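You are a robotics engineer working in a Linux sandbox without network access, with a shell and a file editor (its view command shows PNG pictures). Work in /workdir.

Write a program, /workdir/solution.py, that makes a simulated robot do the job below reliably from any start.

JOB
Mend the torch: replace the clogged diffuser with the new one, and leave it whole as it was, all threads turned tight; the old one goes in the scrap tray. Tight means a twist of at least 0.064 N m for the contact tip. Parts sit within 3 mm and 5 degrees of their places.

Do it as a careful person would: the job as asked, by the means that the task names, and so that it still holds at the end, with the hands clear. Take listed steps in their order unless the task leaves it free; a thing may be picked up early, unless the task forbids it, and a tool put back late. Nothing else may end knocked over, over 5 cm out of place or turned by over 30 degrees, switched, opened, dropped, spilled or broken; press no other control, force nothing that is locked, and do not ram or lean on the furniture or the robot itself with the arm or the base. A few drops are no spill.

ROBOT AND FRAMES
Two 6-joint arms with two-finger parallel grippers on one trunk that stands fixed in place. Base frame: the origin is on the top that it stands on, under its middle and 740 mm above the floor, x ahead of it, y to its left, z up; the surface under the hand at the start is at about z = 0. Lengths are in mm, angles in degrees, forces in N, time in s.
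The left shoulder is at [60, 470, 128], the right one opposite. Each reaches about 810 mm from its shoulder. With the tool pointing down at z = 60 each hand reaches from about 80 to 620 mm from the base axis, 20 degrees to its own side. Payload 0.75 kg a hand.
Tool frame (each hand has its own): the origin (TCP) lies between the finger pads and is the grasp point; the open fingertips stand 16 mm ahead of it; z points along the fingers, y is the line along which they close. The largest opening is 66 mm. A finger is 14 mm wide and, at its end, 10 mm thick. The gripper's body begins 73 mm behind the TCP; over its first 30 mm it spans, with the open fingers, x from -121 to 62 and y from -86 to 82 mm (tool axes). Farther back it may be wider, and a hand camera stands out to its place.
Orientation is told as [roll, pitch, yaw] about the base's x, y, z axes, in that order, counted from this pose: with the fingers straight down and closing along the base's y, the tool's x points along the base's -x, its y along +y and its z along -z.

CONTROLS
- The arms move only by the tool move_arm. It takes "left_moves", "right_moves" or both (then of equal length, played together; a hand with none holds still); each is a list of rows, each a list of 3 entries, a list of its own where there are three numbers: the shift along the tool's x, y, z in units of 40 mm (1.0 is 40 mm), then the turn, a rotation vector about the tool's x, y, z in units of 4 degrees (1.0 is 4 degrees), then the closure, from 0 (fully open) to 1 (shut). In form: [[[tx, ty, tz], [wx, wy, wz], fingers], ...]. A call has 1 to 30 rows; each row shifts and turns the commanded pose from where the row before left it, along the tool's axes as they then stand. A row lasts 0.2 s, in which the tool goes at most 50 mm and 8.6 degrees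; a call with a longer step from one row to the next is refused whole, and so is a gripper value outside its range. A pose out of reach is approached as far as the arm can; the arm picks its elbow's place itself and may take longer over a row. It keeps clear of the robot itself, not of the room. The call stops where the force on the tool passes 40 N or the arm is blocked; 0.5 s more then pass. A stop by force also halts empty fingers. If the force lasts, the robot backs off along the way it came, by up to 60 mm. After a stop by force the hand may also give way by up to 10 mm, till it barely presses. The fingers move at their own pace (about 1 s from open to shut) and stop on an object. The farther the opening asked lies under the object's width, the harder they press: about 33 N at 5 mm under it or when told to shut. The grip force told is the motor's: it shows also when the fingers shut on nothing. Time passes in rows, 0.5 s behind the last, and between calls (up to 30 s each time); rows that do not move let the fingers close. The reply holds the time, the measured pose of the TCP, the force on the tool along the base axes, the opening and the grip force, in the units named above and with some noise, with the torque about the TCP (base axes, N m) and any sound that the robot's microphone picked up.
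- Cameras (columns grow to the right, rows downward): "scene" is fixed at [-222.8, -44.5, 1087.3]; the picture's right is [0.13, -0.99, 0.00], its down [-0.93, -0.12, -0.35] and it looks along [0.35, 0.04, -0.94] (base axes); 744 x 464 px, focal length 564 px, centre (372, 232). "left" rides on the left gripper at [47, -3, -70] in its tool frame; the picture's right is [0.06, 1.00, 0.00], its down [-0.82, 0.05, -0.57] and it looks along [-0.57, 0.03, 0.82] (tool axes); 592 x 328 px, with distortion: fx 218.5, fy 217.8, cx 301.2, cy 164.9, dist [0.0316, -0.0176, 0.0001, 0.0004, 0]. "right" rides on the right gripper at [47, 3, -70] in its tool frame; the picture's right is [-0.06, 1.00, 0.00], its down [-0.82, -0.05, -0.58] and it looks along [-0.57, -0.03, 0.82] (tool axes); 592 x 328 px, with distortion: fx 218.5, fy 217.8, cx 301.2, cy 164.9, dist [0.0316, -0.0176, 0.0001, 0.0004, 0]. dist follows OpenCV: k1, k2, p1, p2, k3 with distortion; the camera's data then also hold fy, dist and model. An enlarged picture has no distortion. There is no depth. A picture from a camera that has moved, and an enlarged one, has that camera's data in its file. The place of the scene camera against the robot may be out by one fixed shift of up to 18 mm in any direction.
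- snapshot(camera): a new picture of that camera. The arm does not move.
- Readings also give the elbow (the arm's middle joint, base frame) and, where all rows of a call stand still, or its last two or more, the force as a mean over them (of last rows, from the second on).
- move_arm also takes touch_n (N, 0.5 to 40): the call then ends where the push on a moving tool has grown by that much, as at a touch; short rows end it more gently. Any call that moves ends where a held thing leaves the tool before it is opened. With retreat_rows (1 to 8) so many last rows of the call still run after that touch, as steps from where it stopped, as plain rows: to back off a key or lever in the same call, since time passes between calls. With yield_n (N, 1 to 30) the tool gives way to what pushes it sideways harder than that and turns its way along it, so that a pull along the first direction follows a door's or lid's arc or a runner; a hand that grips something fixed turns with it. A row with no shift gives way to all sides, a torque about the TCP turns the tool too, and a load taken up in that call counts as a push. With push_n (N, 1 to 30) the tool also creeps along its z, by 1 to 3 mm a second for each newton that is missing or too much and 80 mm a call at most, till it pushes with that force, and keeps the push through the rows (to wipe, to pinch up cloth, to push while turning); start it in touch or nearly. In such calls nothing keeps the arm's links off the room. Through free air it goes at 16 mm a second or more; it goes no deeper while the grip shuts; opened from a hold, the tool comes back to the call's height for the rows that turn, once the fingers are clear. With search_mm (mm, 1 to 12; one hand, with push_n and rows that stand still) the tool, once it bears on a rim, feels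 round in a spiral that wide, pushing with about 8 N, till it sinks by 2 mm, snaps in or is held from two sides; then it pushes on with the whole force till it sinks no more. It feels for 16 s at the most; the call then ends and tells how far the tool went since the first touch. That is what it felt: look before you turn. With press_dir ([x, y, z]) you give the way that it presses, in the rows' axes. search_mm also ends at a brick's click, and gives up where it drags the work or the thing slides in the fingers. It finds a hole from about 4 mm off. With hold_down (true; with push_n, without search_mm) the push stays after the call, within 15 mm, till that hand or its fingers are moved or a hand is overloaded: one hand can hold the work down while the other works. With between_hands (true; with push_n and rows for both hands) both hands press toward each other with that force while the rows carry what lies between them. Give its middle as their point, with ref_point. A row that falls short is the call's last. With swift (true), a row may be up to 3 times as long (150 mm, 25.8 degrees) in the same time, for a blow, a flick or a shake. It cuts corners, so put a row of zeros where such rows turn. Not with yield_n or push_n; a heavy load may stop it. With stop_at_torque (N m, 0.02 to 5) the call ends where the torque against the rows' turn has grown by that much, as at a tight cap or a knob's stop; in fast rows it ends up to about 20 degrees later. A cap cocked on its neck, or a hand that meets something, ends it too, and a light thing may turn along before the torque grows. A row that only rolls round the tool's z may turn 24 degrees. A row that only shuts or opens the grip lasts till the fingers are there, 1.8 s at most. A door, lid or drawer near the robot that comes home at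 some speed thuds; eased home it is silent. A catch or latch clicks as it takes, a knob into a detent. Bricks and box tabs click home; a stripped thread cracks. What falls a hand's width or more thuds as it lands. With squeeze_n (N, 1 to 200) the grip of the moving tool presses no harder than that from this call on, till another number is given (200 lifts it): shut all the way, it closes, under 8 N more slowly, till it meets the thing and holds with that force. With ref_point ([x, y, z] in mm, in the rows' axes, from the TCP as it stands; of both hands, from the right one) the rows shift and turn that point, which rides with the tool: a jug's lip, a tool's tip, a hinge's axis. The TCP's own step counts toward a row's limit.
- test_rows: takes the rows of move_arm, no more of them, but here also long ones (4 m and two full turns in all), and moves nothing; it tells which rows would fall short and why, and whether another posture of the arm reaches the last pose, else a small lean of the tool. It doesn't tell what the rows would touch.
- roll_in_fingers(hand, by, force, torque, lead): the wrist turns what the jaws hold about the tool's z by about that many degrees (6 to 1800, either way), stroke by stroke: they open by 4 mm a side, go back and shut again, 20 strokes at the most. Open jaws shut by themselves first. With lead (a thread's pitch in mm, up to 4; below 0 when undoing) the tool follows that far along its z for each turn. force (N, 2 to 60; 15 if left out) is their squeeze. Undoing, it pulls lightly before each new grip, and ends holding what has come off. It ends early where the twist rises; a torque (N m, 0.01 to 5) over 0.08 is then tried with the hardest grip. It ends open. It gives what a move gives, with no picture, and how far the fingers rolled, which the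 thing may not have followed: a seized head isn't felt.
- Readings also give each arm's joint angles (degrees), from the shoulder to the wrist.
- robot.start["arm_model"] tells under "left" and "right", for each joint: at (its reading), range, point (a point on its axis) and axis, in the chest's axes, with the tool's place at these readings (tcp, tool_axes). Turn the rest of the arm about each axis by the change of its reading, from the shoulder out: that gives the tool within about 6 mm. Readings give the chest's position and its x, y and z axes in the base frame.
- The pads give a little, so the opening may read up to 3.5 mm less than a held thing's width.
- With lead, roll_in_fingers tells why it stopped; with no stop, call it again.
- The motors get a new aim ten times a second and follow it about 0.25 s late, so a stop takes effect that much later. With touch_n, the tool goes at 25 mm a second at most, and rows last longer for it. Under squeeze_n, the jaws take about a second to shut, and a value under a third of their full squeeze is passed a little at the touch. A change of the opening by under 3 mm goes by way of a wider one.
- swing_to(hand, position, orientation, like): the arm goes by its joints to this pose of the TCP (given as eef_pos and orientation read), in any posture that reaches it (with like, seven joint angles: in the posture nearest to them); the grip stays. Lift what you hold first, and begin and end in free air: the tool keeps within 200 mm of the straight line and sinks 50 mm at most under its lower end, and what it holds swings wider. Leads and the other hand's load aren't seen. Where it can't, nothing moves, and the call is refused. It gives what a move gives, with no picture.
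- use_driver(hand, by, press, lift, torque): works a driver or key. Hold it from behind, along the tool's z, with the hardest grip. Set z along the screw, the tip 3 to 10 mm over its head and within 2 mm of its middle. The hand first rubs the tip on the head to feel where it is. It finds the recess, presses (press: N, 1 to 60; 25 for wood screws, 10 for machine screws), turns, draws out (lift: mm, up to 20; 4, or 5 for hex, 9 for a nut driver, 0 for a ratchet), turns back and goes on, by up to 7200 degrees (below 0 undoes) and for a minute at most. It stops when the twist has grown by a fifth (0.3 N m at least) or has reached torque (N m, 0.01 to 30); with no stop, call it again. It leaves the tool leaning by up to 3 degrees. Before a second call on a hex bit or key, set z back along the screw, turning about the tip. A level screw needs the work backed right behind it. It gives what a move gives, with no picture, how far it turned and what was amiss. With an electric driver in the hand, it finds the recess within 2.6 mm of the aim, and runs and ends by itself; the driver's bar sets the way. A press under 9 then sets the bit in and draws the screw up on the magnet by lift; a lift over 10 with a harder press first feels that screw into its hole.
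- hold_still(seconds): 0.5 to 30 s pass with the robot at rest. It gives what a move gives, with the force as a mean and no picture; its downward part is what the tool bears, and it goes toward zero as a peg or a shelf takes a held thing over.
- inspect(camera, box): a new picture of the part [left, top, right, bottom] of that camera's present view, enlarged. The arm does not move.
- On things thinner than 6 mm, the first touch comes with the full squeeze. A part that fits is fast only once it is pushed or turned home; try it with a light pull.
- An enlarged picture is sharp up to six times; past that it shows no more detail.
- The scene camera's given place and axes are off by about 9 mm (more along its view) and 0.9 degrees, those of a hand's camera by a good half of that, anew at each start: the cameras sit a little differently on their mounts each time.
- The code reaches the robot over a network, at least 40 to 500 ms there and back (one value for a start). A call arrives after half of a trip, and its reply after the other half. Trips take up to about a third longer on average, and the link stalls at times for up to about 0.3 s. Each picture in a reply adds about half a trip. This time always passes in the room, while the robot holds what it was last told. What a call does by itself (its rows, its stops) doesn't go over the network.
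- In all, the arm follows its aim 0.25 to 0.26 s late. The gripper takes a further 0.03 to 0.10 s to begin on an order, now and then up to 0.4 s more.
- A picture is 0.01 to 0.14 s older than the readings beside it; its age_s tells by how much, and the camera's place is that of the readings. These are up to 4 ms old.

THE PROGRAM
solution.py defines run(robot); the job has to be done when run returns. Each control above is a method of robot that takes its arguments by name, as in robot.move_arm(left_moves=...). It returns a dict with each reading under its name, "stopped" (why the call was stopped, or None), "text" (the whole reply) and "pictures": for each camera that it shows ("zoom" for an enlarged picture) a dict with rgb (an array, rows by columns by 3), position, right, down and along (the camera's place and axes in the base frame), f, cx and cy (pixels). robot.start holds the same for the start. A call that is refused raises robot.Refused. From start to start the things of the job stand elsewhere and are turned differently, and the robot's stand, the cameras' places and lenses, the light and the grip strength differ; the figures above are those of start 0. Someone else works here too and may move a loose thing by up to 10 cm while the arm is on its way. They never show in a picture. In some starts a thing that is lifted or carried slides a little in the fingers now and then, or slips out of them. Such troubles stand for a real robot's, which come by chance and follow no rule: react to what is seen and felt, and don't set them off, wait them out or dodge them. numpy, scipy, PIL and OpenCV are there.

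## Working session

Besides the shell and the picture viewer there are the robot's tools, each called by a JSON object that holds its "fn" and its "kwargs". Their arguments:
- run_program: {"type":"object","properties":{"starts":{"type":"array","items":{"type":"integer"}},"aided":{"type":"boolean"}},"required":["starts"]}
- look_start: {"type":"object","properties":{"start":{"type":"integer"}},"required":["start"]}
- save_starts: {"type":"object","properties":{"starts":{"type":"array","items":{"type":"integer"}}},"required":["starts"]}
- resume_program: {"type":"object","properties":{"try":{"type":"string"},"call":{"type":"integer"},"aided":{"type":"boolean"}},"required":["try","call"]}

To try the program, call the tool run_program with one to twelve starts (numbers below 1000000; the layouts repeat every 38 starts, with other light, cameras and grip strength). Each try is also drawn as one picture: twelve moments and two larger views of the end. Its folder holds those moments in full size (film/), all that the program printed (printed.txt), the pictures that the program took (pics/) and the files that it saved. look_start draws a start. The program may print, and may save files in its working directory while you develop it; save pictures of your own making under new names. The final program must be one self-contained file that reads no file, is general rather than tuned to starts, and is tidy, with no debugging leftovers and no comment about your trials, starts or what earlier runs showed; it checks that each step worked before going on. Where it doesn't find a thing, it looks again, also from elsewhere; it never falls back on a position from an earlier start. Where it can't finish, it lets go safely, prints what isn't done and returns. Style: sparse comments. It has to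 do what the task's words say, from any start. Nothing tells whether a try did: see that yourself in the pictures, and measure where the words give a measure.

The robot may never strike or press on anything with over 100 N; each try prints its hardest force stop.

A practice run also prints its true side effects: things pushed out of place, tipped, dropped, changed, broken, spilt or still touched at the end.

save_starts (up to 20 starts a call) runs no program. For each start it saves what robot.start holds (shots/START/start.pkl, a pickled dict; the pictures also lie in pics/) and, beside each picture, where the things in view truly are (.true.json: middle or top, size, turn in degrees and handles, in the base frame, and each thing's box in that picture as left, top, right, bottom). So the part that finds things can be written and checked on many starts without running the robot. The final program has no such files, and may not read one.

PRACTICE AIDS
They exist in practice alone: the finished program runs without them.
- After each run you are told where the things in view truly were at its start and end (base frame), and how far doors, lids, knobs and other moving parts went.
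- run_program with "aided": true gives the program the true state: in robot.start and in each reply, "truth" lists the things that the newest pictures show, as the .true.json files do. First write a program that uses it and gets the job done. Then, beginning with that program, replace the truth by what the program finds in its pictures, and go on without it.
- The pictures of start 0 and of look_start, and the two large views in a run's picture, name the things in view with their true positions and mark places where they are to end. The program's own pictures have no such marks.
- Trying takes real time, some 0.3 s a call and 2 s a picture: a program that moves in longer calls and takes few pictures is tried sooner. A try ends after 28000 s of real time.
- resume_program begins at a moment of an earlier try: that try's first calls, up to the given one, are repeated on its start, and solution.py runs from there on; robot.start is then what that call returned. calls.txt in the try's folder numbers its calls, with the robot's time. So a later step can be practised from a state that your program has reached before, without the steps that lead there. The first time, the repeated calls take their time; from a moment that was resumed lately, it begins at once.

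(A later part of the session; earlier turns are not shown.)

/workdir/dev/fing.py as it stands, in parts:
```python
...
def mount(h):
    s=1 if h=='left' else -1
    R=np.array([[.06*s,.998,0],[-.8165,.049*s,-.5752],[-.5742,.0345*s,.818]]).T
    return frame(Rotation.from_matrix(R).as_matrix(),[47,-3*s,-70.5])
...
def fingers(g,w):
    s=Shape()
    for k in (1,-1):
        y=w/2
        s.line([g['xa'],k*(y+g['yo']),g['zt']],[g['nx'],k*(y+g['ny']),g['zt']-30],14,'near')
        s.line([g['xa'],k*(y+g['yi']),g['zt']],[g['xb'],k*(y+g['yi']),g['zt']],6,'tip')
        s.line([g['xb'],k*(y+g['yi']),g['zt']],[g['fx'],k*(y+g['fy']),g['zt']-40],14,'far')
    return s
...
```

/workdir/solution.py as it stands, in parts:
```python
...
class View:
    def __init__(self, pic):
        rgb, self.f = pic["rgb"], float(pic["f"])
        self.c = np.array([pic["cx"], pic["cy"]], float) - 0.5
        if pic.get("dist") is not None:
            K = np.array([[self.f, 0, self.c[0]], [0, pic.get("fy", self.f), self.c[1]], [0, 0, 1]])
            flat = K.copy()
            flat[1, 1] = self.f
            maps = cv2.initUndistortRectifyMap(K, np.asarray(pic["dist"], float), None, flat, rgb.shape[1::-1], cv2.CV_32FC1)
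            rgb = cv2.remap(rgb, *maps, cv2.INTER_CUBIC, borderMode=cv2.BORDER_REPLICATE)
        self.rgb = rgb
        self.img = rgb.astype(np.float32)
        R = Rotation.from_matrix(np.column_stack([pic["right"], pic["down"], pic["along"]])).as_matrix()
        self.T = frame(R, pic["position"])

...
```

```bash
cd /workdir
mkdir -p src; cat > src/a_geometry.py <<'EOF'
"""Replace the clogged gas diffuser of a welding torch with two arms."""
import math

import cv2
import numpy as np
from scipy.ndimage import gaussian_filter1d
from scipy.spatial.transform import Rotation

X, Y, Z = np.eye(3)
DEG = math.pi / 180
DOWN = np.diag([-1.0, 1.0, -1.0])
inv = np.linalg.inv
norm = np.linalg.norm


class Failed(Exception):
    pass


# ---------------------------------------------------------------- geometry

def unit(v):
    return v / np.maximum(norm(v, axis=-1, keepdims=True), 1e-12)


def turn(rotvec):
    return Rotation.from_rotvec(rotvec).as_matrix()


def rotvec(R):
    return Rotation.from_matrix(R).as_rotvec()


def frame(R=np.eye(3), p=(0, 0, 0)):
    T = np.eye(4)
    T[:3, :3], T[:3, 3] = R, p
    return T


def twist(d):
    return frame(turn(d[3:]), d[:3])


def untwist(T):
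    return np.r_[T[:3, 3], rotvec(T[:3, :3])]


def apply(T, P):
    return np.asarray(P, float) @ T[:3, :3].T + T[:3, 3]


def shifted(T, d):
    return frame(T[:3, :3], T[:3, 3] + d)


def between(A, B, t):
    return frame(A[:3, :3] @ turn(t * rotvec(A[:3, :3].T @ B[:3, :3])), A[:3, 3] + t * (B[:3, 3] - A[:3, 3]))


def onto(a, b):
    """The least rotation that takes direction a to direction b."""
    c = np.cross(a, b)
    return turn(unit(c) * math.atan2(norm(c), np.dot(a, b)))


def pointing_down(p, yaw, lean=0.0):
    return frame(turn(yaw * Z) @ turn(-lean * Y) @ DOWN, p)


def heading(T):
    return math.atan2(-T[0, 1], T[1, 1])


def wrap(a):
    return (a + math.pi) % (2 * math.pi) - math.pi


def spread(mm, degrees):
    return np.r_[np.broadcast_to(mm, 3), np.broadcast_to(degrees, 3) * DEG]


# ---------------------------------------------------------------- arm kinematics

UPPER_ARM, CRANK, FOREARM, WRIST = math.hypot(59.55, 300), math.atan2(59.55, 300), 300.0, 199.7
LOWEST = np.array([-170, -98, 16, -80, 12, -170]) * DEG
HIGHEST = np.array([170, 66, 172, 80, 124, 170]) * DEG


def shoulder(side):
    return np.array([60.0, -470.0 * side, 128.0])


def forward(side, q):
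    base = turn(side * q[0] * Z)
    fore = base @ turn((q[1] + q[2]) * Y)
    R = fore @ turn(side * q[3] * Z) @ turn(q[4] * Y) @ turn(side * q[5] * Z)
    elbow = shoulder(side) + UPPER_ARM * base @ turn((q[1] + CRANK) * Y) @ Z
    return frame(R, elbow + FOREARM * fore[:, 2] + WRIST * R[:, 2])


def inverse(side, T):
    w = T[:3, 3] - WRIST * T[:3, 2] - shoulder(side)
    span = np.clip(norm(w), 50, UPPER_ARM + FOREARM - 1e-3)
    slope = math.atan2(math.hypot(w[0], w[1]), w[2])
    upper = slope - math.acos((UPPER_ARM ** 2 + span ** 2 - FOREARM ** 2) / (2 * UPPER_ARM * span))
    fore = slope + math.acos((FOREARM ** 2 + span ** 2 - UPPER_ARM ** 2) / (2 * FOREARM * span))
    waist = math.atan2(w[1], w[0])
    M = (turn(waist * Z) @ turn(fore * Y)).T @ T[:3, :3]
    return np.array([side * waist, upper - CRANK, fore - upper + CRANK, side * math.atan2(M[1, 2], M[0, 2]),
                     math.acos(np.clip(M[2, 2], -1, 1)), side * math.atan2(M[2, 1], -M[2, 0])])


EOF
cat > src/b_vision.py <<'EOF'
# ---------------------------------------------------------------- fitting shapes to pictures

class View:
    """A picture without distortion; T is the camera's pose as the robot tells it."""

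    def __init__(self, pic):
        rgb, self.f = np.ascontiguousarray(pic["rgb"]), float(pic["f"])
        self.c = np.array([pic["cx"], pic["cy"]], float) - 0.5
        self.size = np.array(rgb.shape[1::-1])
        if pic.get("dist") is not None:
            K = np.array([[self.f, 0, self.c[0]], [0, pic.get("fy", self.f), self.c[1]], [0, 0, 1]])
            square = K.copy()
            square[1, 1] = self.f
            maps = cv2.initUndistortRectifyMap(K, np.asarray(pic["dist"], float), None, square, rgb.shape[1::-1], cv2.CV_32FC1)
            rgb = cv2.remap(rgb, *maps, cv2.INTER_CUBIC, borderMode=cv2.BORDER_REPLICATE)
        self.img = rgb.astype(np.float32)
        axes = np.column_stack([pic["right"], pic["down"], pic["along"]])
        self.T = frame(Rotation.from_matrix(axes).as_matrix(), pic["position"])
        self.covered = np.zeros(rgb.shape[:2], np.uint8)
        self.maps = {}

    def pixels(self, Pc):
        return self.c + self.f * Pc[..., :2] / np.maximum(Pc[..., 2:], 1.0)

    def ray(self, uv):
        return unit(np.r_[(np.asarray(uv) - self.c) / self.f, 1])

    def shows(self, uv, margin=2):
        inside = ((uv > margin) & (uv < self.size - 1 - margin)).all(-1)
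        i = np.clip(np.rint(uv), 0, self.size - 1).astype(int)
        return inside & (self.covered[i[..., 1], i[..., 0]] == 0)

    def sample(self, uv):
        uv = uv.astype(np.float32)
        return cv2.remap(self.img, uv[..., 0], uv[..., 1], cv2.INTER_LINEAR, borderMode=cv2.BORDER_REPLICATE)

    def cover(self, Pc, margin=3):
        hull = cv2.convexHull(np.clip(self.pixels(Pc), -20000, 20000).astype(np.int32))
        cv2.fillConvexPoly(self.covered, hull, 1)
        cv2.polylines(self.covered, [hull], True, 1, 2 * margin)

    def edge_maps(self, step):
        """For 12 directions, how clearly an edge of that direction shows at each pixel, shrunk by step."""
        if step not in self.maps:
            small = cv2.resize(np.sqrt(self.img + 4), None, fx=1 / step, fy=1 / step, interpolation=cv2.INTER_AREA)
            small = cv2.GaussianBlur(small, (0, 0), 0.7)
            gx, gy = cv2.Sobel(small, -1, 1, 0) / 8, cv2.Sobel(small, -1, 0, 1) / 8
            xx, xy, yy = (gx * gx).sum(2), (gx * gy).sum(2), (gy * gy).sum(2)
            covered = cv2.resize(self.covered, small.shape[1::-1], interpolation=cv2.INTER_NEAREST) > 0
            self.maps[step] = []
            for a in np.arange(12) * math.pi / 12:
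                c, s = math.cos(a), math.sin(a)
                across = np.sqrt(np.maximum(c * c * xx + 2 * c * s * xy + s * s * yy, 0))
                along = np.sqrt(np.maximum(xx + yy - across ** 2, 0))
                m = cv2.GaussianBlur(np.maximum(across - 1.5 * along, 0) / (across + 0.35), (0, 0), 0.8)
                m[covered] = 0.15
                self.maps[step].append(m)
        return self.maps[step]


def ring(centre, axis, r, n):
    u = unit(np.cross(axis, Y if abs(axis[1]) < 0.9 else X))
    t = (np.arange(n)[:, None] + 0.5) * 2 * math.pi / n
    out = np.cos(t) * u + np.sin(t) * np.cross(axis, u)
    return np.asarray(centre) + r * out, np.cross(axis, out)


class Shape:
    """Edges to look for, and the round solids that may hide them."""

    def __init__(self):
        self.edges, self.solids = [], []

    def line(self, a, b, n):
        a, b = np.array(a, float), np.array(b, float)
        t = (np.arange(n)[:, None] + 1) / (n + 1)
        self.edges.append((a + t * (b - a), np.tile(unit(b - a), (n, 1))))

    def rectangle(self, x0, x1, y0, y1, z, counts):
        corners = [(x0, y0, z), (x1, y0, z), (x1, y1, z), (x0, y1, z)]
        for a, b, n in zip(corners, corners[1:] + corners[:1], counts * 2):
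            self.line(a, b, n)

    def circle(self, centre, r, n, axis=Z):
        self.edges.append(ring(centre, axis, r, n))

    def cone(self, s0, s1, r0, r1, n=0, origin=(0, 0, 0), axis=Z):
        self.solids.append((np.array(origin, float) + s0 * axis, axis, s1 - s0, r0, r1, n))

    def outline(self, eye):
        edges = list(self.edges)
        for o, a, length, r0, r1, n in self.solids:
            if n:
                h = (eye - o) @ a
                out = eye - o - h * a
                c = np.clip((r0 + (r1 - r0) * h / length) / max(norm(out), 1e-6), -1, 1)
                t = (np.arange(n)[:, None] + 1) / (n + 1)
                for sign in (1, -1):
                    w = c * unit(out) + sign * math.sqrt(1 - c * c) * np.cross(a, unit(out))
                    along = length * a + (r1 - r0) * w
                    edges.append((o + r0 * w + t * along, np.tile(sign * unit(along), (n, 1))))
        return np.vstack([e[0] for e in edges]), np.vstack([e[1] for e in edges])

    def hides(self, P, eye):
        D = eye - P
        hidden = np.zeros(len(P), bool)
        for o, a, length, r0, r1, _ in self.solids:
            h, dh = (P - o) @ a, D @ a
            dh = np.where(np.abs(dh) < 1e-6, 1e-6, dh)
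            ta, tb = (0.2 - h) / dh, (length - 0.2 - h) / dh
            lo, hi = np.maximum(np.minimum(ta, tb), 0), np.minimum(np.maximum(ta, tb), 1)
            p, d = P - o - h[:, None] * a, D - dh[:, None] * a
            k = (r1 - r0) / length
            r, dr = r0 - 0.2 + k * h, k * dh
            A, B, C = (d * d).sum(1) - dr * dr, (p * d).sum(1) - r * dr, (p * p).sum(1) - r * r
            for t in (lo, hi, np.clip(-B / np.where(np.abs(A) < 1e-9, 1e-9, A), lo, hi)):
                hidden |= (hi > lo) & (A * t * t + 2 * B * t + C < 0)
        return hidden

    def hull(self):
        return np.vstack([ring(o + s * a, a, r, 16)[0] for o, a, length, r0, r1, _ in self.solids
                          for s, r in ((0, r0), (length, r1))])

    def project(self, view, T):
        """The edge points that face the camera: index, place in the camera's frame, pixel and normal."""
        eye = inv(T)[:3, 3]
        P, D = self.outline(eye)
        Pc = apply(T, P)
        index = np.flatnonzero(~self.hides(P, eye) & (Pc[:, 2] > 10))
        Pc = Pc[index]
        uv = view.pixels(Pc)
        tangent = unit(view.pixels(Pc + 0.1 * D[index] @ T[:3, :3].T) - uv)
        return index, Pc, uv, tangent[:, ::-1] * [1, -1]


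def edges_across(view, uv, normal, reach):
    """Offsets and strengths of the colour edges that cross each normal."""
    d = np.arange(-reach - 2, reach + 3, dtype=float)
    tangent = normal[:, ::-1] * [1, -1]
    base = uv[:, None] + d[None, :, None] * normal[:, None]
    strips = [np.sqrt(view.sample(base + k * tangent[:, None]) + 4) for k in (-2, -1, 0, 1, 2)]
    g = norm(gaussian_filter1d(sum(strips) / 5, 0.7, axis=1, order=1), axis=2)
    sideways = norm(strips[4] + strips[3] - strips[1] - strips[0], axis=2)[:, 2:-2] / 6
    before, here, after = g[:, 1:-3], g[:, 2:-2], g[:, 3:-1]
    fine = 0.5 * (before - after) / np.minimum(before - 2 * here + after, -1e-6)
    real = (here > before) & (here >= after) & (here > 0.12) & (sideways < 0.6 * here)
    return d[2:-2] + np.clip(fine, -0.5, 0.5), np.where(real, here / (here + 0.6), 0)


class Fit:
    """A shape's pose T in a camera's frame, drawn to the picture's edges and held near a guess."""

    def __init__(self, view, shape, T, doubt, widths=(6, 4, 2.5, 1.5, 1, 0.8), guess=None):
        guess = T if guess is None else guess
        prior = np.diag(1 / doubt ** 2) if doubt.ndim == 1 else inv(doubt)
        self.T, self.match, self.count = T, 0.0, 0
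        for w in widths:
            index, Pc, uv, n = shape.project(view, self.T)
            seen = view.shows(uv)
            if seen.sum() < 12:
                self.match = 0.0
                return
            index, Pc, uv, n = index[seen], Pc[seen], uv[seen], n[seen]
            offset, strength = edges_across(view, uv, n, int(3 * w + 2))
            slope = np.c_[n, -(n * Pc[:, :2]).sum(1) / Pc[:, 2]] * (view.f / Pc[:, 2:]) @ self.T[:3, :3]
            J = np.c_[slope, np.cross(apply(inv(self.T), Pc), slope)]
            strayed, step, rows = untwist(inv(guess) @ self.T), np.zeros(6), np.arange(len(uv))
            for _ in range(5):
                score = strength * np.exp(-0.5 * ((offset - (J @ step)[:, None]) / w) ** 2)
                best = score.argmax(1)
                target, top = offset[rows, best], score[rows, best]
                weight = top * top / (score.sum(1) + 0.1) / (w * w)
                self.information = J.T @ (J * weight[:, None])
                step = np.linalg.solve(self.information + prior, J.T @ (weight * target) - prior @ strayed)
            self.T = self.T @ twist(step)
            self.match, self.count = float((top > 0.1).mean()), len(uv)
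        self.index, self.found, self.normal, self.weight = index, uv + target[:, None] * n, n, weight


def slide(view, shape, poses, reach, step, keep=3):
    """Try each pose at every shift in the picture; gives the best few as (score, pose)."""
    maps, r = view.edge_maps(step), int(math.ceil(reach / step))
    padded = [np.pad(m, 2 * r + 1, constant_values=0.15) for m in maps]
    results = []
    for T in poses:
        _, _, uv, n = shape.project(view, T)
        at = np.rint((uv + 0.5) / step - 0.5).astype(int) + r + 1
        near = ((at >= 0) & (at + 2 * r < padded[0].shape[::-1])).all(1)
        if near.sum() < 12:
            continue
        bins = np.rint(np.arctan2(n[:, 1], n[:, 0]) * 12 / math.pi).astype(int) % 12
        votes = np.zeros((2 * r + 1, 2 * r + 1), np.float32)
        for (x, y), k in zip(at[near], bins[near]):
            votes += padded[k][y:y + 2 * r + 1, x:x + 2 * r + 1]
        y, x = np.unravel_index(votes.argmax(), votes.shape)
        middle = uv[near].mean(0)
        swing = onto(view.ray(middle), view.ray(middle + step * np.array([x - r, y - r])))
        results.append(((votes[y, x] + 0.15 * (~near).sum()) / len(uv), frame(swing) @ T))
    return sorted(results, key=lambda e: -e[0])[:keep]


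EOF
cat > src/c_models.py <<'EOF'
# ---------------------------------------------------------------- the things, in mm

SEAT = {"nozzle": 125.0, "diffuser": 145.0, "tip": 159.0}
LENGTH = {"nozzle": 76.0, "diffuser": 22.0, "tip": 40.0}
WIDTH = {"nozzle": 26.0, "diffuser": 18.0, "tip": 12.0}
G = dict(x0=-29, x1=148.3, w=43.8, pz=8, bx0=-14.9, bx1=134.7, by=31.9, br=7.7, bz=9, lx0=9.85, lx1=80, ly0=24.7, ly1=41.1, hz=98.3, ang=24.1,
         h0=58, h1=147, hr=18.6, c0=84, c1=112, cr=24.7, nr=8.9, col0=117.8, colr=12.9, bdr=9.65, bd1=144, postr=5, post1=166, hole=3,
         dr=9, dri=5.5, hex1=23, tr0=6, tr1=3.65, studr=3, nzr=13, nzk=60, nzt=10.2, nzi=8.6)


def add_part(shape, name, foot=0.0, g=G):
    o = (0, 0, foot)
    top = (0, 0, foot + LENGTH[name])
    if name == "nozzle":
        shape.cone(0, g['nzk'], g['nzr'], g['nzr'], 16, o)
        shape.cone(g['nzk'], 76, g['nzr'], g['nzt'], 5, o)
        shape.circle(o, g['nzr'], 30)
        shape.circle(top, g['nzt'], 30)
        shape.circle(top, g['nzi'], 30)
    elif name == "diffuser":
        shape.cone(0, 22, g['dr'], g['dr'], 10, o)
        shape.circle(o, g['dr'], 30)
        shape.circle(top, g['dr'], 30)
    else:
        shape.cone(0, 8, g['studr'], g['studr'], 4, o)
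        shape.cone(8, g['hex1'], 6.5, 6.5, 0, o)
        shape.cone(g['hex1'], 40, g['tr0'], g['tr1'], 8, o)
        shape.circle(top, g['tr1'], 20)
    return shape


def torch_shape(parts, g=G):
    """The torch on its plate: the origin is under the post and x runs toward the handle."""
    s = Shape()
    s.rectangle(g['x0'], g['x1'], -g['w'], g['w'], g['pz'], (30, 15))
    s.rectangle(g['lx0'], g['lx1'], g['ly0'], g['ly1'], g['pz'] + .3, (16, 5))
    for x in (g['bx0'], g['bx1']):
        for y in (-g['by'], g['by']):
            s.circle((x, y, g['bz']), g['br'], 14)
            s.cone(9, 14, 5.5, 5.5, 0, (x, y, 0))
    knee, axis = np.array([0, 0, g['hz']]), turn(g['ang'] * DEG * Y) @ X
    for s0, s1, r, n in ((8, 42, g['nr'], 6), (42, g['h0'], 15, 0), (g['h0'], g['c0'], g['hr'], 8), (g['c0'], g['c1'], g['cr'], 8), (g['c1'], g['h1'], g['hr'], 8)):
        s.cone(s0, s1, r, r, n, knee, axis)
    for along in (g['c0'], g['c1']):
        s.circle(knee + along * axis, g['cr'], 30, axis)
    s.cone(8, 50, 20, 20, 0, (90, 0, 0))
    s.cone(92, g['col0'], 9, 9)
    s.cone(g['col0'], 125, g['colr'], g['colr'], 3)
    s.circle((0, 0, g['col0']), g['colr'], 30)
    if "nozzle" in parts:
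        return add_part(s, "nozzle", SEAT["nozzle"], g)
    s.cone(125, g['bd1'], g['bdr'], g['bdr'], 8)
    s.circle((0, 0, 125), g['bdr'], 24)
    if "diffuser" in parts:
        add_part(s, "diffuser", SEAT["diffuser"], g)
    else:
        s.cone(145, g['post1'], g['postr'], g['postr'], 8)
        s.circle((0, 0, g['post1']), g['postr'], 24)
    if "tip" in parts:
        add_part(s, "tip", SEAT["tip"], g)
    return s


def finger_lines(opening, sign):
    """A finger's outline as the hand's camera sees it: near edge, end and far edge, in the tool's frame."""
    corners = np.array([[13.6, 14.7, -14.9], [7.5, 1.6, 15.1], [7.5, 0, 15.1], [-2.3, 0, 15.1], [-16.9, 4.05, -24.9]])
    return (corners + [0, opening / 2, 0]) * [1, sign, 1]


def fingers_shape(opening):
    s = Shape()
    for sign in (1, -1):
        a, b, c, d, e = finger_lines(opening, sign)
        s.line(b, a, 14)
        s.line(c, d, 6)
        s.line(d, e, 14)
    return s


EOF
cat > src/d_hand.py <<'EOF'
# ---------------------------------------------------------------- a hand

FULL_OPENING = 66.0
# Doubt about the six joints' zeros, and about the torch's place: x, y, z and turn.
FIRST_DOUBT = np.r_[np.array([0.6, 0.6, 0.6, 2.5, 2.5, 2.5]) * DEG, 15, 15, 1, 2.5 * DEG]


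class Hand:
    """One arm. Its poses are true ones, in the frame in which the torch was found."""

    def __init__(self, robot, name):
        self.robot, self.name, self.side = robot, name, SIDES[name]
        self.reply, self.closure, self.heard = robot.start, 0.0, []
        self.command = self.reading()
        self.lens = View(robot.start["pictures"][name])
        self.told_mount = inv(self.reading()) @ self.lens.T
        self.mount = self.told_mount
        self.errors, self.doubt, self.last_posture = np.zeros(10), np.diag(FIRST_DOUBT ** 2), None
        self.held, self.grip = None, None

    # readings

    def reading(self):
        R = Rotation.from_euler("xyz", self.reply[self.name + "_orientation"], degrees=True).as_matrix()
        return frame(R @ DOWN, self.reply[self.name + "_eef_pos"])

    def opening(self):
        return self.reply[self.name + "_grip_width"]

    def corrected(self, reading, errors=None):
        e = self.errors if errors is None else errors
        q = inverse(self.side, reading)
        return frame(turn(e[9] * Z), e[6:9]) @ forward(self.side, q + e[:6]) @ inv(forward(self.side, q)) @ reading

    def pose(self):
        return self.corrected(self.reading())

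    def as_read(self, T):
        bare = inv(frame(turn(self.errors[9] * Z), self.errors[6:9])) @ T
        q = inverse(self.side, bare)
        return forward(self.side, q - self.errors[:6]) @ inv(forward(self.side, q)) @ bare

    def reaches(self, T):
        q = inverse(self.side, self.as_read(T))
        return bool(((q > LOWEST) & (q < HIGHEST)).all())

    def bearing(self, p):
        d = np.asarray(p)[:2] - shoulder(self.side)[:2]
        return math.atan2(d[1], d[0])

    def support(self):
        """Upward force on the tool, taken from the shoulder's torque, which carries the least friction."""
        arm = (self.reading()[:3, 3] - shoulder(self.side)) / 1000
        torque = np.cross(arm, self.reply[self.name + "_contact_force"]) + self.reply[self.name + "_ft_torque"]
        return float(torque @ unit(np.cross(arm, Z))) / math.hypot(arm[0], arm[1])

    # motion

    def call(self, control, **arguments):
        self.reply = getattr(self.robot, control)(**arguments)
        self.heard += [line for line in self.reply["text"].splitlines() if line.startswith("heard")]
        return self.reply

    def play(self, poses, rest=0, **options):
        rows, last = [], self.command
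        for T in poses + [poses[-1] if poses else last] * rest:
            d = untwist(inv(last) @ T)
            rows.append([(d[:3] / 40).tolist(), (d[3:] / DEG / 4).tolist(), self.closure])
            last = T
        for i in range(0, len(rows), 30):
            if self.call("move_arm", **{self.name + "_moves": rows[i:i + 30]}, **options)["stopped"]:
                self.command = self.reading()
                return False
        self.command = last
        return True

    def nudge(self, shift, swing=np.eye(3), speed=20.0, rest=0, **options):
        end = frame(swing @ self.command[:3, :3], self.command[:3, 3] + shift)
        n = max(1, math.ceil(max(norm(shift) / speed, norm(rotvec(swing)) / (5 * DEG))))
        n = n if n < 3 else math.ceil(1.5 * n)
        eased = [t * t * (3 - 2 * t) for t in np.arange(1, n + 1) / n]
        return self.play([between(self.command, end, t) for t in eased], rest, **options)

    def miss(self, T):
        goal, now = self.as_read(T), self.reading()
        return goal[:3, 3] - now[:3, 3], rotvec(goal[:3, :3] @ now[:3, :3].T)

    def move(self, T, speed=30.0):
        shift, swing = self.miss(T)
        if not self.nudge(shift, turn(swing), speed):
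            raise Failed(f"the {self.name} arm was stopped: {self.reply['stopped']}")

    def settle(self, T, level=0.7, height=2.5, tilt=0.8, tries=10):
        """Close in on a pose against the joints' friction."""
        for i in range(tries):
            shift, swing = self.miss(T)
            if norm(shift[:2]) < level and abs(shift[2]) < height and norm(swing) < tilt * DEG:
                return True
            gain = 1.0 if norm(shift) > 10 else 0.7
            self.nudge(gain * shift * [1, 1, 1 if abs(shift[2]) > 5 else 0.5], turn(gain * swing))
        return False

    def open_to(self, width):
        self.closure = float(np.clip(1 - width / FULL_OPENING, 0, 1))
        self.play([], 1)

    def shut(self, newtons=200):
        self.closure = 1.0
        self.play([], 2, squeeze_n=newtons)
        return self.opening()

    # sight

    def picture(self, points=None, margin=12):
        """A picture, enlarged round the given points of the tool's frame, and the reading at which it was taken."""
        if points is None:
            view = View(self.robot.snapshot(camera=self.name)["pictures"][self.name])
        else:
            uv = self.lens.pixels(apply(inv(self.mount), points))
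            low, high = np.maximum(uv.min(0) - margin, 0), np.minimum(uv.max(0) + margin, self.lens.size)
            half = np.maximum((high - low) / 2, self.lens.size / 10)
            middle = np.clip((low + high) / 2, half, self.lens.size - half)
            box = [int(v) for v in np.r_[middle - half, middle + half]]
            view = View(self.robot.inspect(camera=self.name, box=box)["pictures"]["zoom"])
        return view, view.T @ inv(self.told_mount)

    def cover_fingers(self, view):
        for sign in (1, -1):
            a, b, _, d, e = finger_lines(self.opening(), sign)
            view.cover(apply(inv(self.mount), [b, d, b + 2 * (a - b), d + 1.8 * (e - d), a + [0, sign * 40, -25]]))

    def calibrate(self):
        """Find where the camera truly sits, from the outline of the fingers."""
        view, _ = self.picture()
        shape, guess = fingers_shape(self.opening()), inv(self.told_mount)
        depths = [frame(p=dz * Z) @ guess @ frame(p=dx * X) for dz in range(-15, 16, 3) for dx in (-8, 0, 8)]
        fits = [Fit(view, shape, guess @ frame(p=T[:3, 3] @ guess[:3, :3] - guess[:3, 3] @ guess[:3, :3]), spread(6, 0.3), guess=guess)
                for _, T in slide(view, shape, depths, 45, 2, 4)]
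        best = max(fits, key=lambda fit: fit.match)
        if best.match > 0.88:
            self.mount = inv(best.T)
        return best.match > 0.88

    def sight(self, shape, place, search=False, enlarge=True):
        """Look at a fixed thing of known place, and learn from it where the hand truly is."""
        corners = apply(inv(self.pose()) @ place, shape.outline(apply(inv(place) @ self.pose(), self.mount[:3, 3]))[0])
        view, reading = self.picture(corners if enlarge else None, 45 if search else 12)
        self.cover_fingers(view)
        if self.held:
            view.cover(apply(inv(self.mount) @ self.grip, add_part(Shape(), self.held).hull()), 6)

        def seen(errors):
            return inv(self.corrected(reading, errors) @ self.mount) @ place

        q = inverse(self.side, reading)
        moved = 0 if self.last_posture is None else norm((q - self.last_posture)[:5]) / DEG
        doubt = self.doubt + np.diag((FIRST_DOUBT * min(0.02 + 0.004 * moved, 0.3)) ** 2)
        guess = seen(self.errors)
        H = np.column_stack([untwist(inv(guess) @ seen(self.errors + d)) * 1e3 for d in np.diag(FIRST_DOUBT) / 1e3]) / FIRST_DOUBT
        expected = H @ doubt @ H.T + np.diag(spread(0.3, 0.1) ** 2)
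        zoom = view.f / self.lens.f
        starts = [guess]
        if search:
            poses = [guess @ frame(turn(a * DEG * Z), dz * Z) for a in (-4, 0, 4) for dz in (-10, 0, 10)]
            starts = [T for _, T in slide(view, shape, poses, 50 * zoom, max(1, round(zoom)), 3)]
        fits = [Fit(view, shape, T, 4 * expected, (4 * zoom, 3 * zoom, 2 * zoom, 3, 2, 1.4, 1), guess) for T in starts]
        fit = max(fits, key=lambda f: f.match, default=None)
        self.debug = (view, shape, fit)
        if fit is None or fit.match < 0.7:
            return False
        noise = 2 * inv(fit.information + inv(100 * expected)) + np.diag(spread(0.15, 0.05) ** 2)
        gain = doubt @ H.T @ inv(H @ doubt @ H.T + noise)
        self.errors = self.errors + gain @ untwist(inv(guess) @ fit.T)
        self.doubt, self.last_posture = doubt - gain @ H @ doubt, q
        return True


EOF
sed -i 's/^UPPER_ARM, CRANK/SIDES = {"left": -1, "right": 1}\nUPPER_ARM, CRANK/' src/a_geometry.py
cat > dev/dbg.py <<'EOF'
import pickle
np.set_printoptions(precision=2, suppress=True, linewidth=200)
class Rec:
    def __init__(s, robot): s.robot = robot; s.start = robot.start; s.Refused = robot.Refused; s.log = []; s.tag = None; s.items = []
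    def __getattr__(s, name):
        def call(**kw):
            r = getattr(s.robot, name)(**kw); s.log.append((name, kw, s.tag, {k: v for k, v in r.items() if k != 'pictures'})); s.last = r; return r
        return call
    def save(s):
        pickle.dump((s.start, s.log), open('log.pkl', 'wb')); pickle.dump(s.items, open('items.pkl', 'wb'))
def truth(r, names=('new', 'con', 'ste', 'clo')):
    return [(t['name'][:7], t['centre'], t['tilt'], t['yaw']) for t in r.get('truth', []) if 'centre' in t and t['name'][:3] in names]
def extra(r):
    return [l for l in r['text'].split('\n') if not any(l.startswith(k) for k in ('left_','right_','chest','t:','left joints','right joints'))]
def st(tag, h):
    T = h.pose(); r = h.reply
    print(tag, 't', r['t'], T[:3,3], 'tilt', np.degrees(T[:2,2]), 'yaw %.1f' % math.degrees(heading(T)), 'sup %.1f' % h.support(), 'tz', r[h.name+'_ft_torque'][2], 'w', h.opening(), r[h.name+'_grasp_force'], r['stopped'] or '', extra(r) or '')
def overlay(view, shape, fit, name):
    im = cv2.convertScaleAbs(view.img, alpha=1.2); im[view.covered > 0] = im[view.covered > 0] // 2 + np.uint8([0, 0, 30])
    if fit is not None:
        for u in shape.project(view, fit.T)[2]:
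            if abs(u).max() < 2000: cv2.circle(im, (int(u[0]*16), int(u[1]*16)), 12, (255,255,0), -1, cv2.LINE_AA, 4)
    cv2.imwrite(name, im[..., ::-1])
EOF
cat > dev/build.sh <<'EOF'
#!/bin/bash
cd /workdir
if [ -n "$1" ]; then cat src/*.py dev/dbg.py "$1" > solution.py; else cat src/*.py > solution.py; fi
cat src/*.py dev/dbg.py > dev/sol.py
python3 -m py_compile solution.py
EOF
chmod +x dev/build.sh
cat > dev/e1.py <<'EOF'
def run(robot):
    robot = Rec(robot)
    try: exp(robot)
    finally: robot.save()
def exp(robot):
    T = {t['name']: t for t in robot.start['truth']}['steel gas nozzle']
    c = np.array(T['centre']) * [1,1,0]; place = frame(turn(-T['yaw']*DEG*Z), c)
    A = Hand(robot, 'left' if T['yaw'] < 0 else 'right'); s = A.side
    yaw = A.bearing(c)
    parts = {'nozzle','diffuser','tip'}
    def look(h, **k):
        e = h.pose(); ok = h.sight(torch_shape(parts), place, **k); v, sh, fit = h.debug
        print('  sight', ok, '%.2f %d' % (fit.match, fit.count), h.pose()[:3,3]-e[:3,3], np.degrees(h.errors[:6]), h.errors[6:9])
        robot.items.append((list(robot.last['pictures'].values())[0], v.covered, set(parts), fit.T)); overlay(v, sh, fit, 'o%02d.png' % len(robot.items))
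    A.move(pointing_down([200, -300*s, 300], 50*s*DEG)); print('calib', A.calibrate(), A.mount[:3,3])
    A.move(pointing_down(c + [0, -140*s, 290], yaw)); look(A, search=True)
    A.move(pointing_down(c + [0, -60*s, 270], yaw)); look(A)
    G1 = pointing_down(c + [0,0,235], yaw); A.open_to(45); A.move(G1); look(A); A.settle(G1); st('above', A)
    G2 = pointing_down(c + [0,0,178], yaw); A.move(G2); print(A.settle(G2)); look(A); st('at', A)
    A.shut(); st('shut', A); print(truth(robot.snapshot(camera=A.name)))
    A.held = 'nozzle'; A.grip = inv(A.pose()) @ frame(p=c + [0,0,125]); parts.remove('nozzle')
    for i in range(3):
        A.nudge(np.array([0,0,30.]), speed=10); st('up', A)
    look(A); print(truth(robot.last))
    P = np.array([150, -230*s, 270]); A.move(pointing_down(P, A.bearing(P))); P[2] = 70
    G3 = pointing_down(P, A.bearing(P)); A.move(G3); A.settle(G3); st('low', A); print(truth(robot.snapshot(camera=A.name)))
    A.nudge(np.array([0,0,-30.]), speed=3, touch_n=4); st('touch', A); print(truth(A.reply))
    A.open_to(45); st('open', A); print(truth(A.reply)); A.held = None
    A.nudge(np.array([0,0,190.])); print(truth(robot.snapshot(camera=A.name)))
    G1 = pointing_down(c + [0,0,230], yaw); A.open_to(30); A.move(G1); look(A); A.settle(G1); st('above', A)
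    G2 = pointing_down(c + [0,0,186], yaw); A.move(G2); print(A.settle(G2)); look(A); st('at', A)
    A.shut(15); st('shut', A); print(truth(robot.inspect(camera=A.name, box=[240,90,360,210])))
    r = A.call('roll_in_fingers', hand=A.name, by=-180, force=30, lead=-1.0); st('roll', A); print(r['text'], truth(r))
    robot.inspect(camera=A.name, box=[240,90,360,210])
EOF
dev/build.sh dev/e1.py
```

```text
(no output)
```

{"fn": "run_program", "kwargs": {"starts": [0], "aided": true}}

```text
start 0: the program ran to its end; ended at 104 s after 63 calls; force stops 0; side effects: contact tip is still touched; picture: runs/010_start0/film.png
truly, at the start (base frame, mm): new diffuser middle [74.0, -202.0, 11.0], turned 156.0 degrees; contact tip middle [145.0, -10.0, 179.0], turned -90.0 degrees; steel gas nozzle middle [145.0, -10.0, 163.0], turned -90.0 degrees; scrap tray top [165.0, -270.0, 4.0], turned -90.0 degrees; scrap tray middle [165.0, -270.0, 15.0], turned -90.0 degrees; leaflet middle [426.0, -57.0, 133.0], turned -78.0 degrees; tip block middle [165.0, -140.0, 8.0], turned -90.0 degrees
truly, at the end (base frame, mm): new diffuser middle [74.0, -202.0, 11.0], turned 156.0 degrees; contact tip middle [145.0, -10.0, 180.0], turned 71.0 degrees; steel gas nozzle middle [153.0, 229.0, 38.0], turned -80.0 degrees; clogged diffuser middle [145.0, -10.0, 156.0], turned -90.0 degrees; scrap tray top [165.0, -270.0, 4.0], turned -90.0 degrees; tip block middle [165.0, -140.0, 8.0], turned -90.0 degrees; leaflet middle [426.0, -57.0, 133.0], turned -78.0 degrees; scrap tray middle [165.0, -270.0, 15.0], turned -90.0 degrees
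, as far along as the tool got"]
[('new dif', [74.0, -202.0, 11.0], 0, 156.0), ('contact', [145.0, -10.0, 179.0], 0, -90.0), ('steel g', [153.0, 229.0, 38.0], 0, -80.0), ('clogged', [145.0, -10.0, 156.0], 0, -90.0)]
open t 45.1 [150.56 229.53  56.84] tilt [ 0.08 -0.52] yaw -69.5 sup 1.5 tz -0.02 w 45.4 0.0  
[('new dif', [74.0, -202.0, 11.0], 0, 156.0), ('contact', [145.0, -10.0, 179.0], 0, -90.0), ('steel g', [153.0, 229.0, 38.0], 0, -80.0), ('clogged', [145.0, -10.0, 156.0], 0, -90.0)]
[('new dif', [74.0, -202.0, 11.0], 0, 156.0), ('contact', [145.0, -10.0, 179.0], 0, -90.0), ('steel g', [153.0, 229.0, 38.0], 0, -80.0), ('clogged', [145.0, -10.0, 156.0], 0, -90.0)]
  sight True 0.97 233 [ 0.19 -0.19  0.14] [ 0.04  0.04  0.23 -2.36  1.36  0.92] [-0.49 -2.43 -0.18]
above t 60.5 [144.58 -11.14 227.56] tilt [-0.19 -0.07] yaw -80.0 sup 1.1 tz 0.0 w 30.1 0.0  
True
  sight True 0.93 231 [-0.12  0.03  0.38] [ 0.04  0.02  0.18 -2.39  1.44  0.92] [-0.64 -2.52 -0.19]
at t 62.3 [145.25  -9.55 184.09] tilt [0.11 0.4 ] yaw -80.1 sup 0.6 tz 0.0 w 30.1 0.1  
shut t 64.4 [144.36  -9.55 185.26] tilt [0.03 0.19] yaw -80.3 sup -1.7 tz -0.06 w 12.7 12.3  
[('new dif', [74.0, -202.0, 11.0], 0, 156.0), ('contact', [145.0, -10.0, 179.0], 0, -90.0), ('steel g', [153.0, 229.0, 38.0], 0, -80.0), ('clogged', [145.0, -10.0, 156.0], 0, -90.0)]
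roll t 103.6 [144.55  -9.44 184.83] tilt [-0.04  0.03] yaw 93.4 sup 2.6 tz -0.02 w 13.0 32.8 the arm has no room for the strokes ['fingers rolled: -156.0', 'strokes: 5', 'stopped: the arm has no room for the strokes']
t: 103.6
left_eef_pos: [138.4, -12.6, 186.4]
left_orientation: [2.2, 1.9, 93.0]
left_contact_force: [0.7, -3.1, 3.4]
left_ft_torque: [0.22, 0.02, -0.02]
left_grip_width: 13.0
left_grasp_force: 32.8
left_joint angles: [79.8, 25.7, 0.0, 61.9, 2.5, 90.8, 172.8]
left_elbow: [90.5, 288.2, 372.2]
right_eef_pos: [286.2, -304.7, 349.6]
right_orientation: [-0.4, 0.8, 0.1]
right_contact_force: [0.4, -0.6, 0.1]
right_ft_torque: [0.0, -0.02, 0.01]
right_grip_width: 66.0
right_grasp_force: 0.0
right_joint angles: [36.0, -10.0, 0.0, 77.4, 0.2, 113.6, 35.9]
right_elbow: [66.0, -465.5, 435.1]
chest position: [0.0, 0.0, 128.0]
chest axes: [[1.0, 0.0, 0.0], [0.0, 1.0, 0.0], [0.0, 0.0, 1.0]]
fingers rolled: -156.0
strokes: 5
stopped: the arm has no room for the strokes [('new dif', [74.0, -202.0, 11.0], 0, 156.0), ('contact', [145.0, -10.0, 180.0], 0, 71.0), ('steel g', [153.0, 229.0, 38.0], 0, -80.0), ('clogged', [145.0, -10.0, 156.0], 0, -90.0)]
```

```bash
cd /workdir && ls src dev runs && wc -l src/* dev/*.py
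```

```text
dev:
ba.py
build.sh
cal2.pkl
cal2.py
calib.py
dbg.py
e1.py
eng.py
err1.py
fing.pkl
fing.py
fing2.py
k.py
kin.py
last.py
lib0.py
log.py
sol.py
st.pkl
util.py

runs:
003_start0
004_start0
004_start30
005_start0
006_start0
007_start0
008_start0
008_start2
008_start3
008_start8
009_start2
010_start0

src:
a_geometry.py
b_vision.py
c_models.py
d_hand.py
  113 src/a_geometry.py
  201 src/b_vision.py
   79 src/c_models.py
  177 src/d_hand.py
   27 dev/ba.py
   21 dev/cal2.py
   64 dev/calib.py
   23 dev/dbg.py
   34 dev/e1.py
  165 dev/eng.py
   14 dev/err1.py
   49 dev/fing.py
   37 dev/fing2.py
   14 dev/k.py
   22 dev/kin.py
    8 dev/last.py
   37 dev/lib0.py
    8 dev/log.py
  593 dev/sol.py
   24 dev/util.py
 1710 total
```

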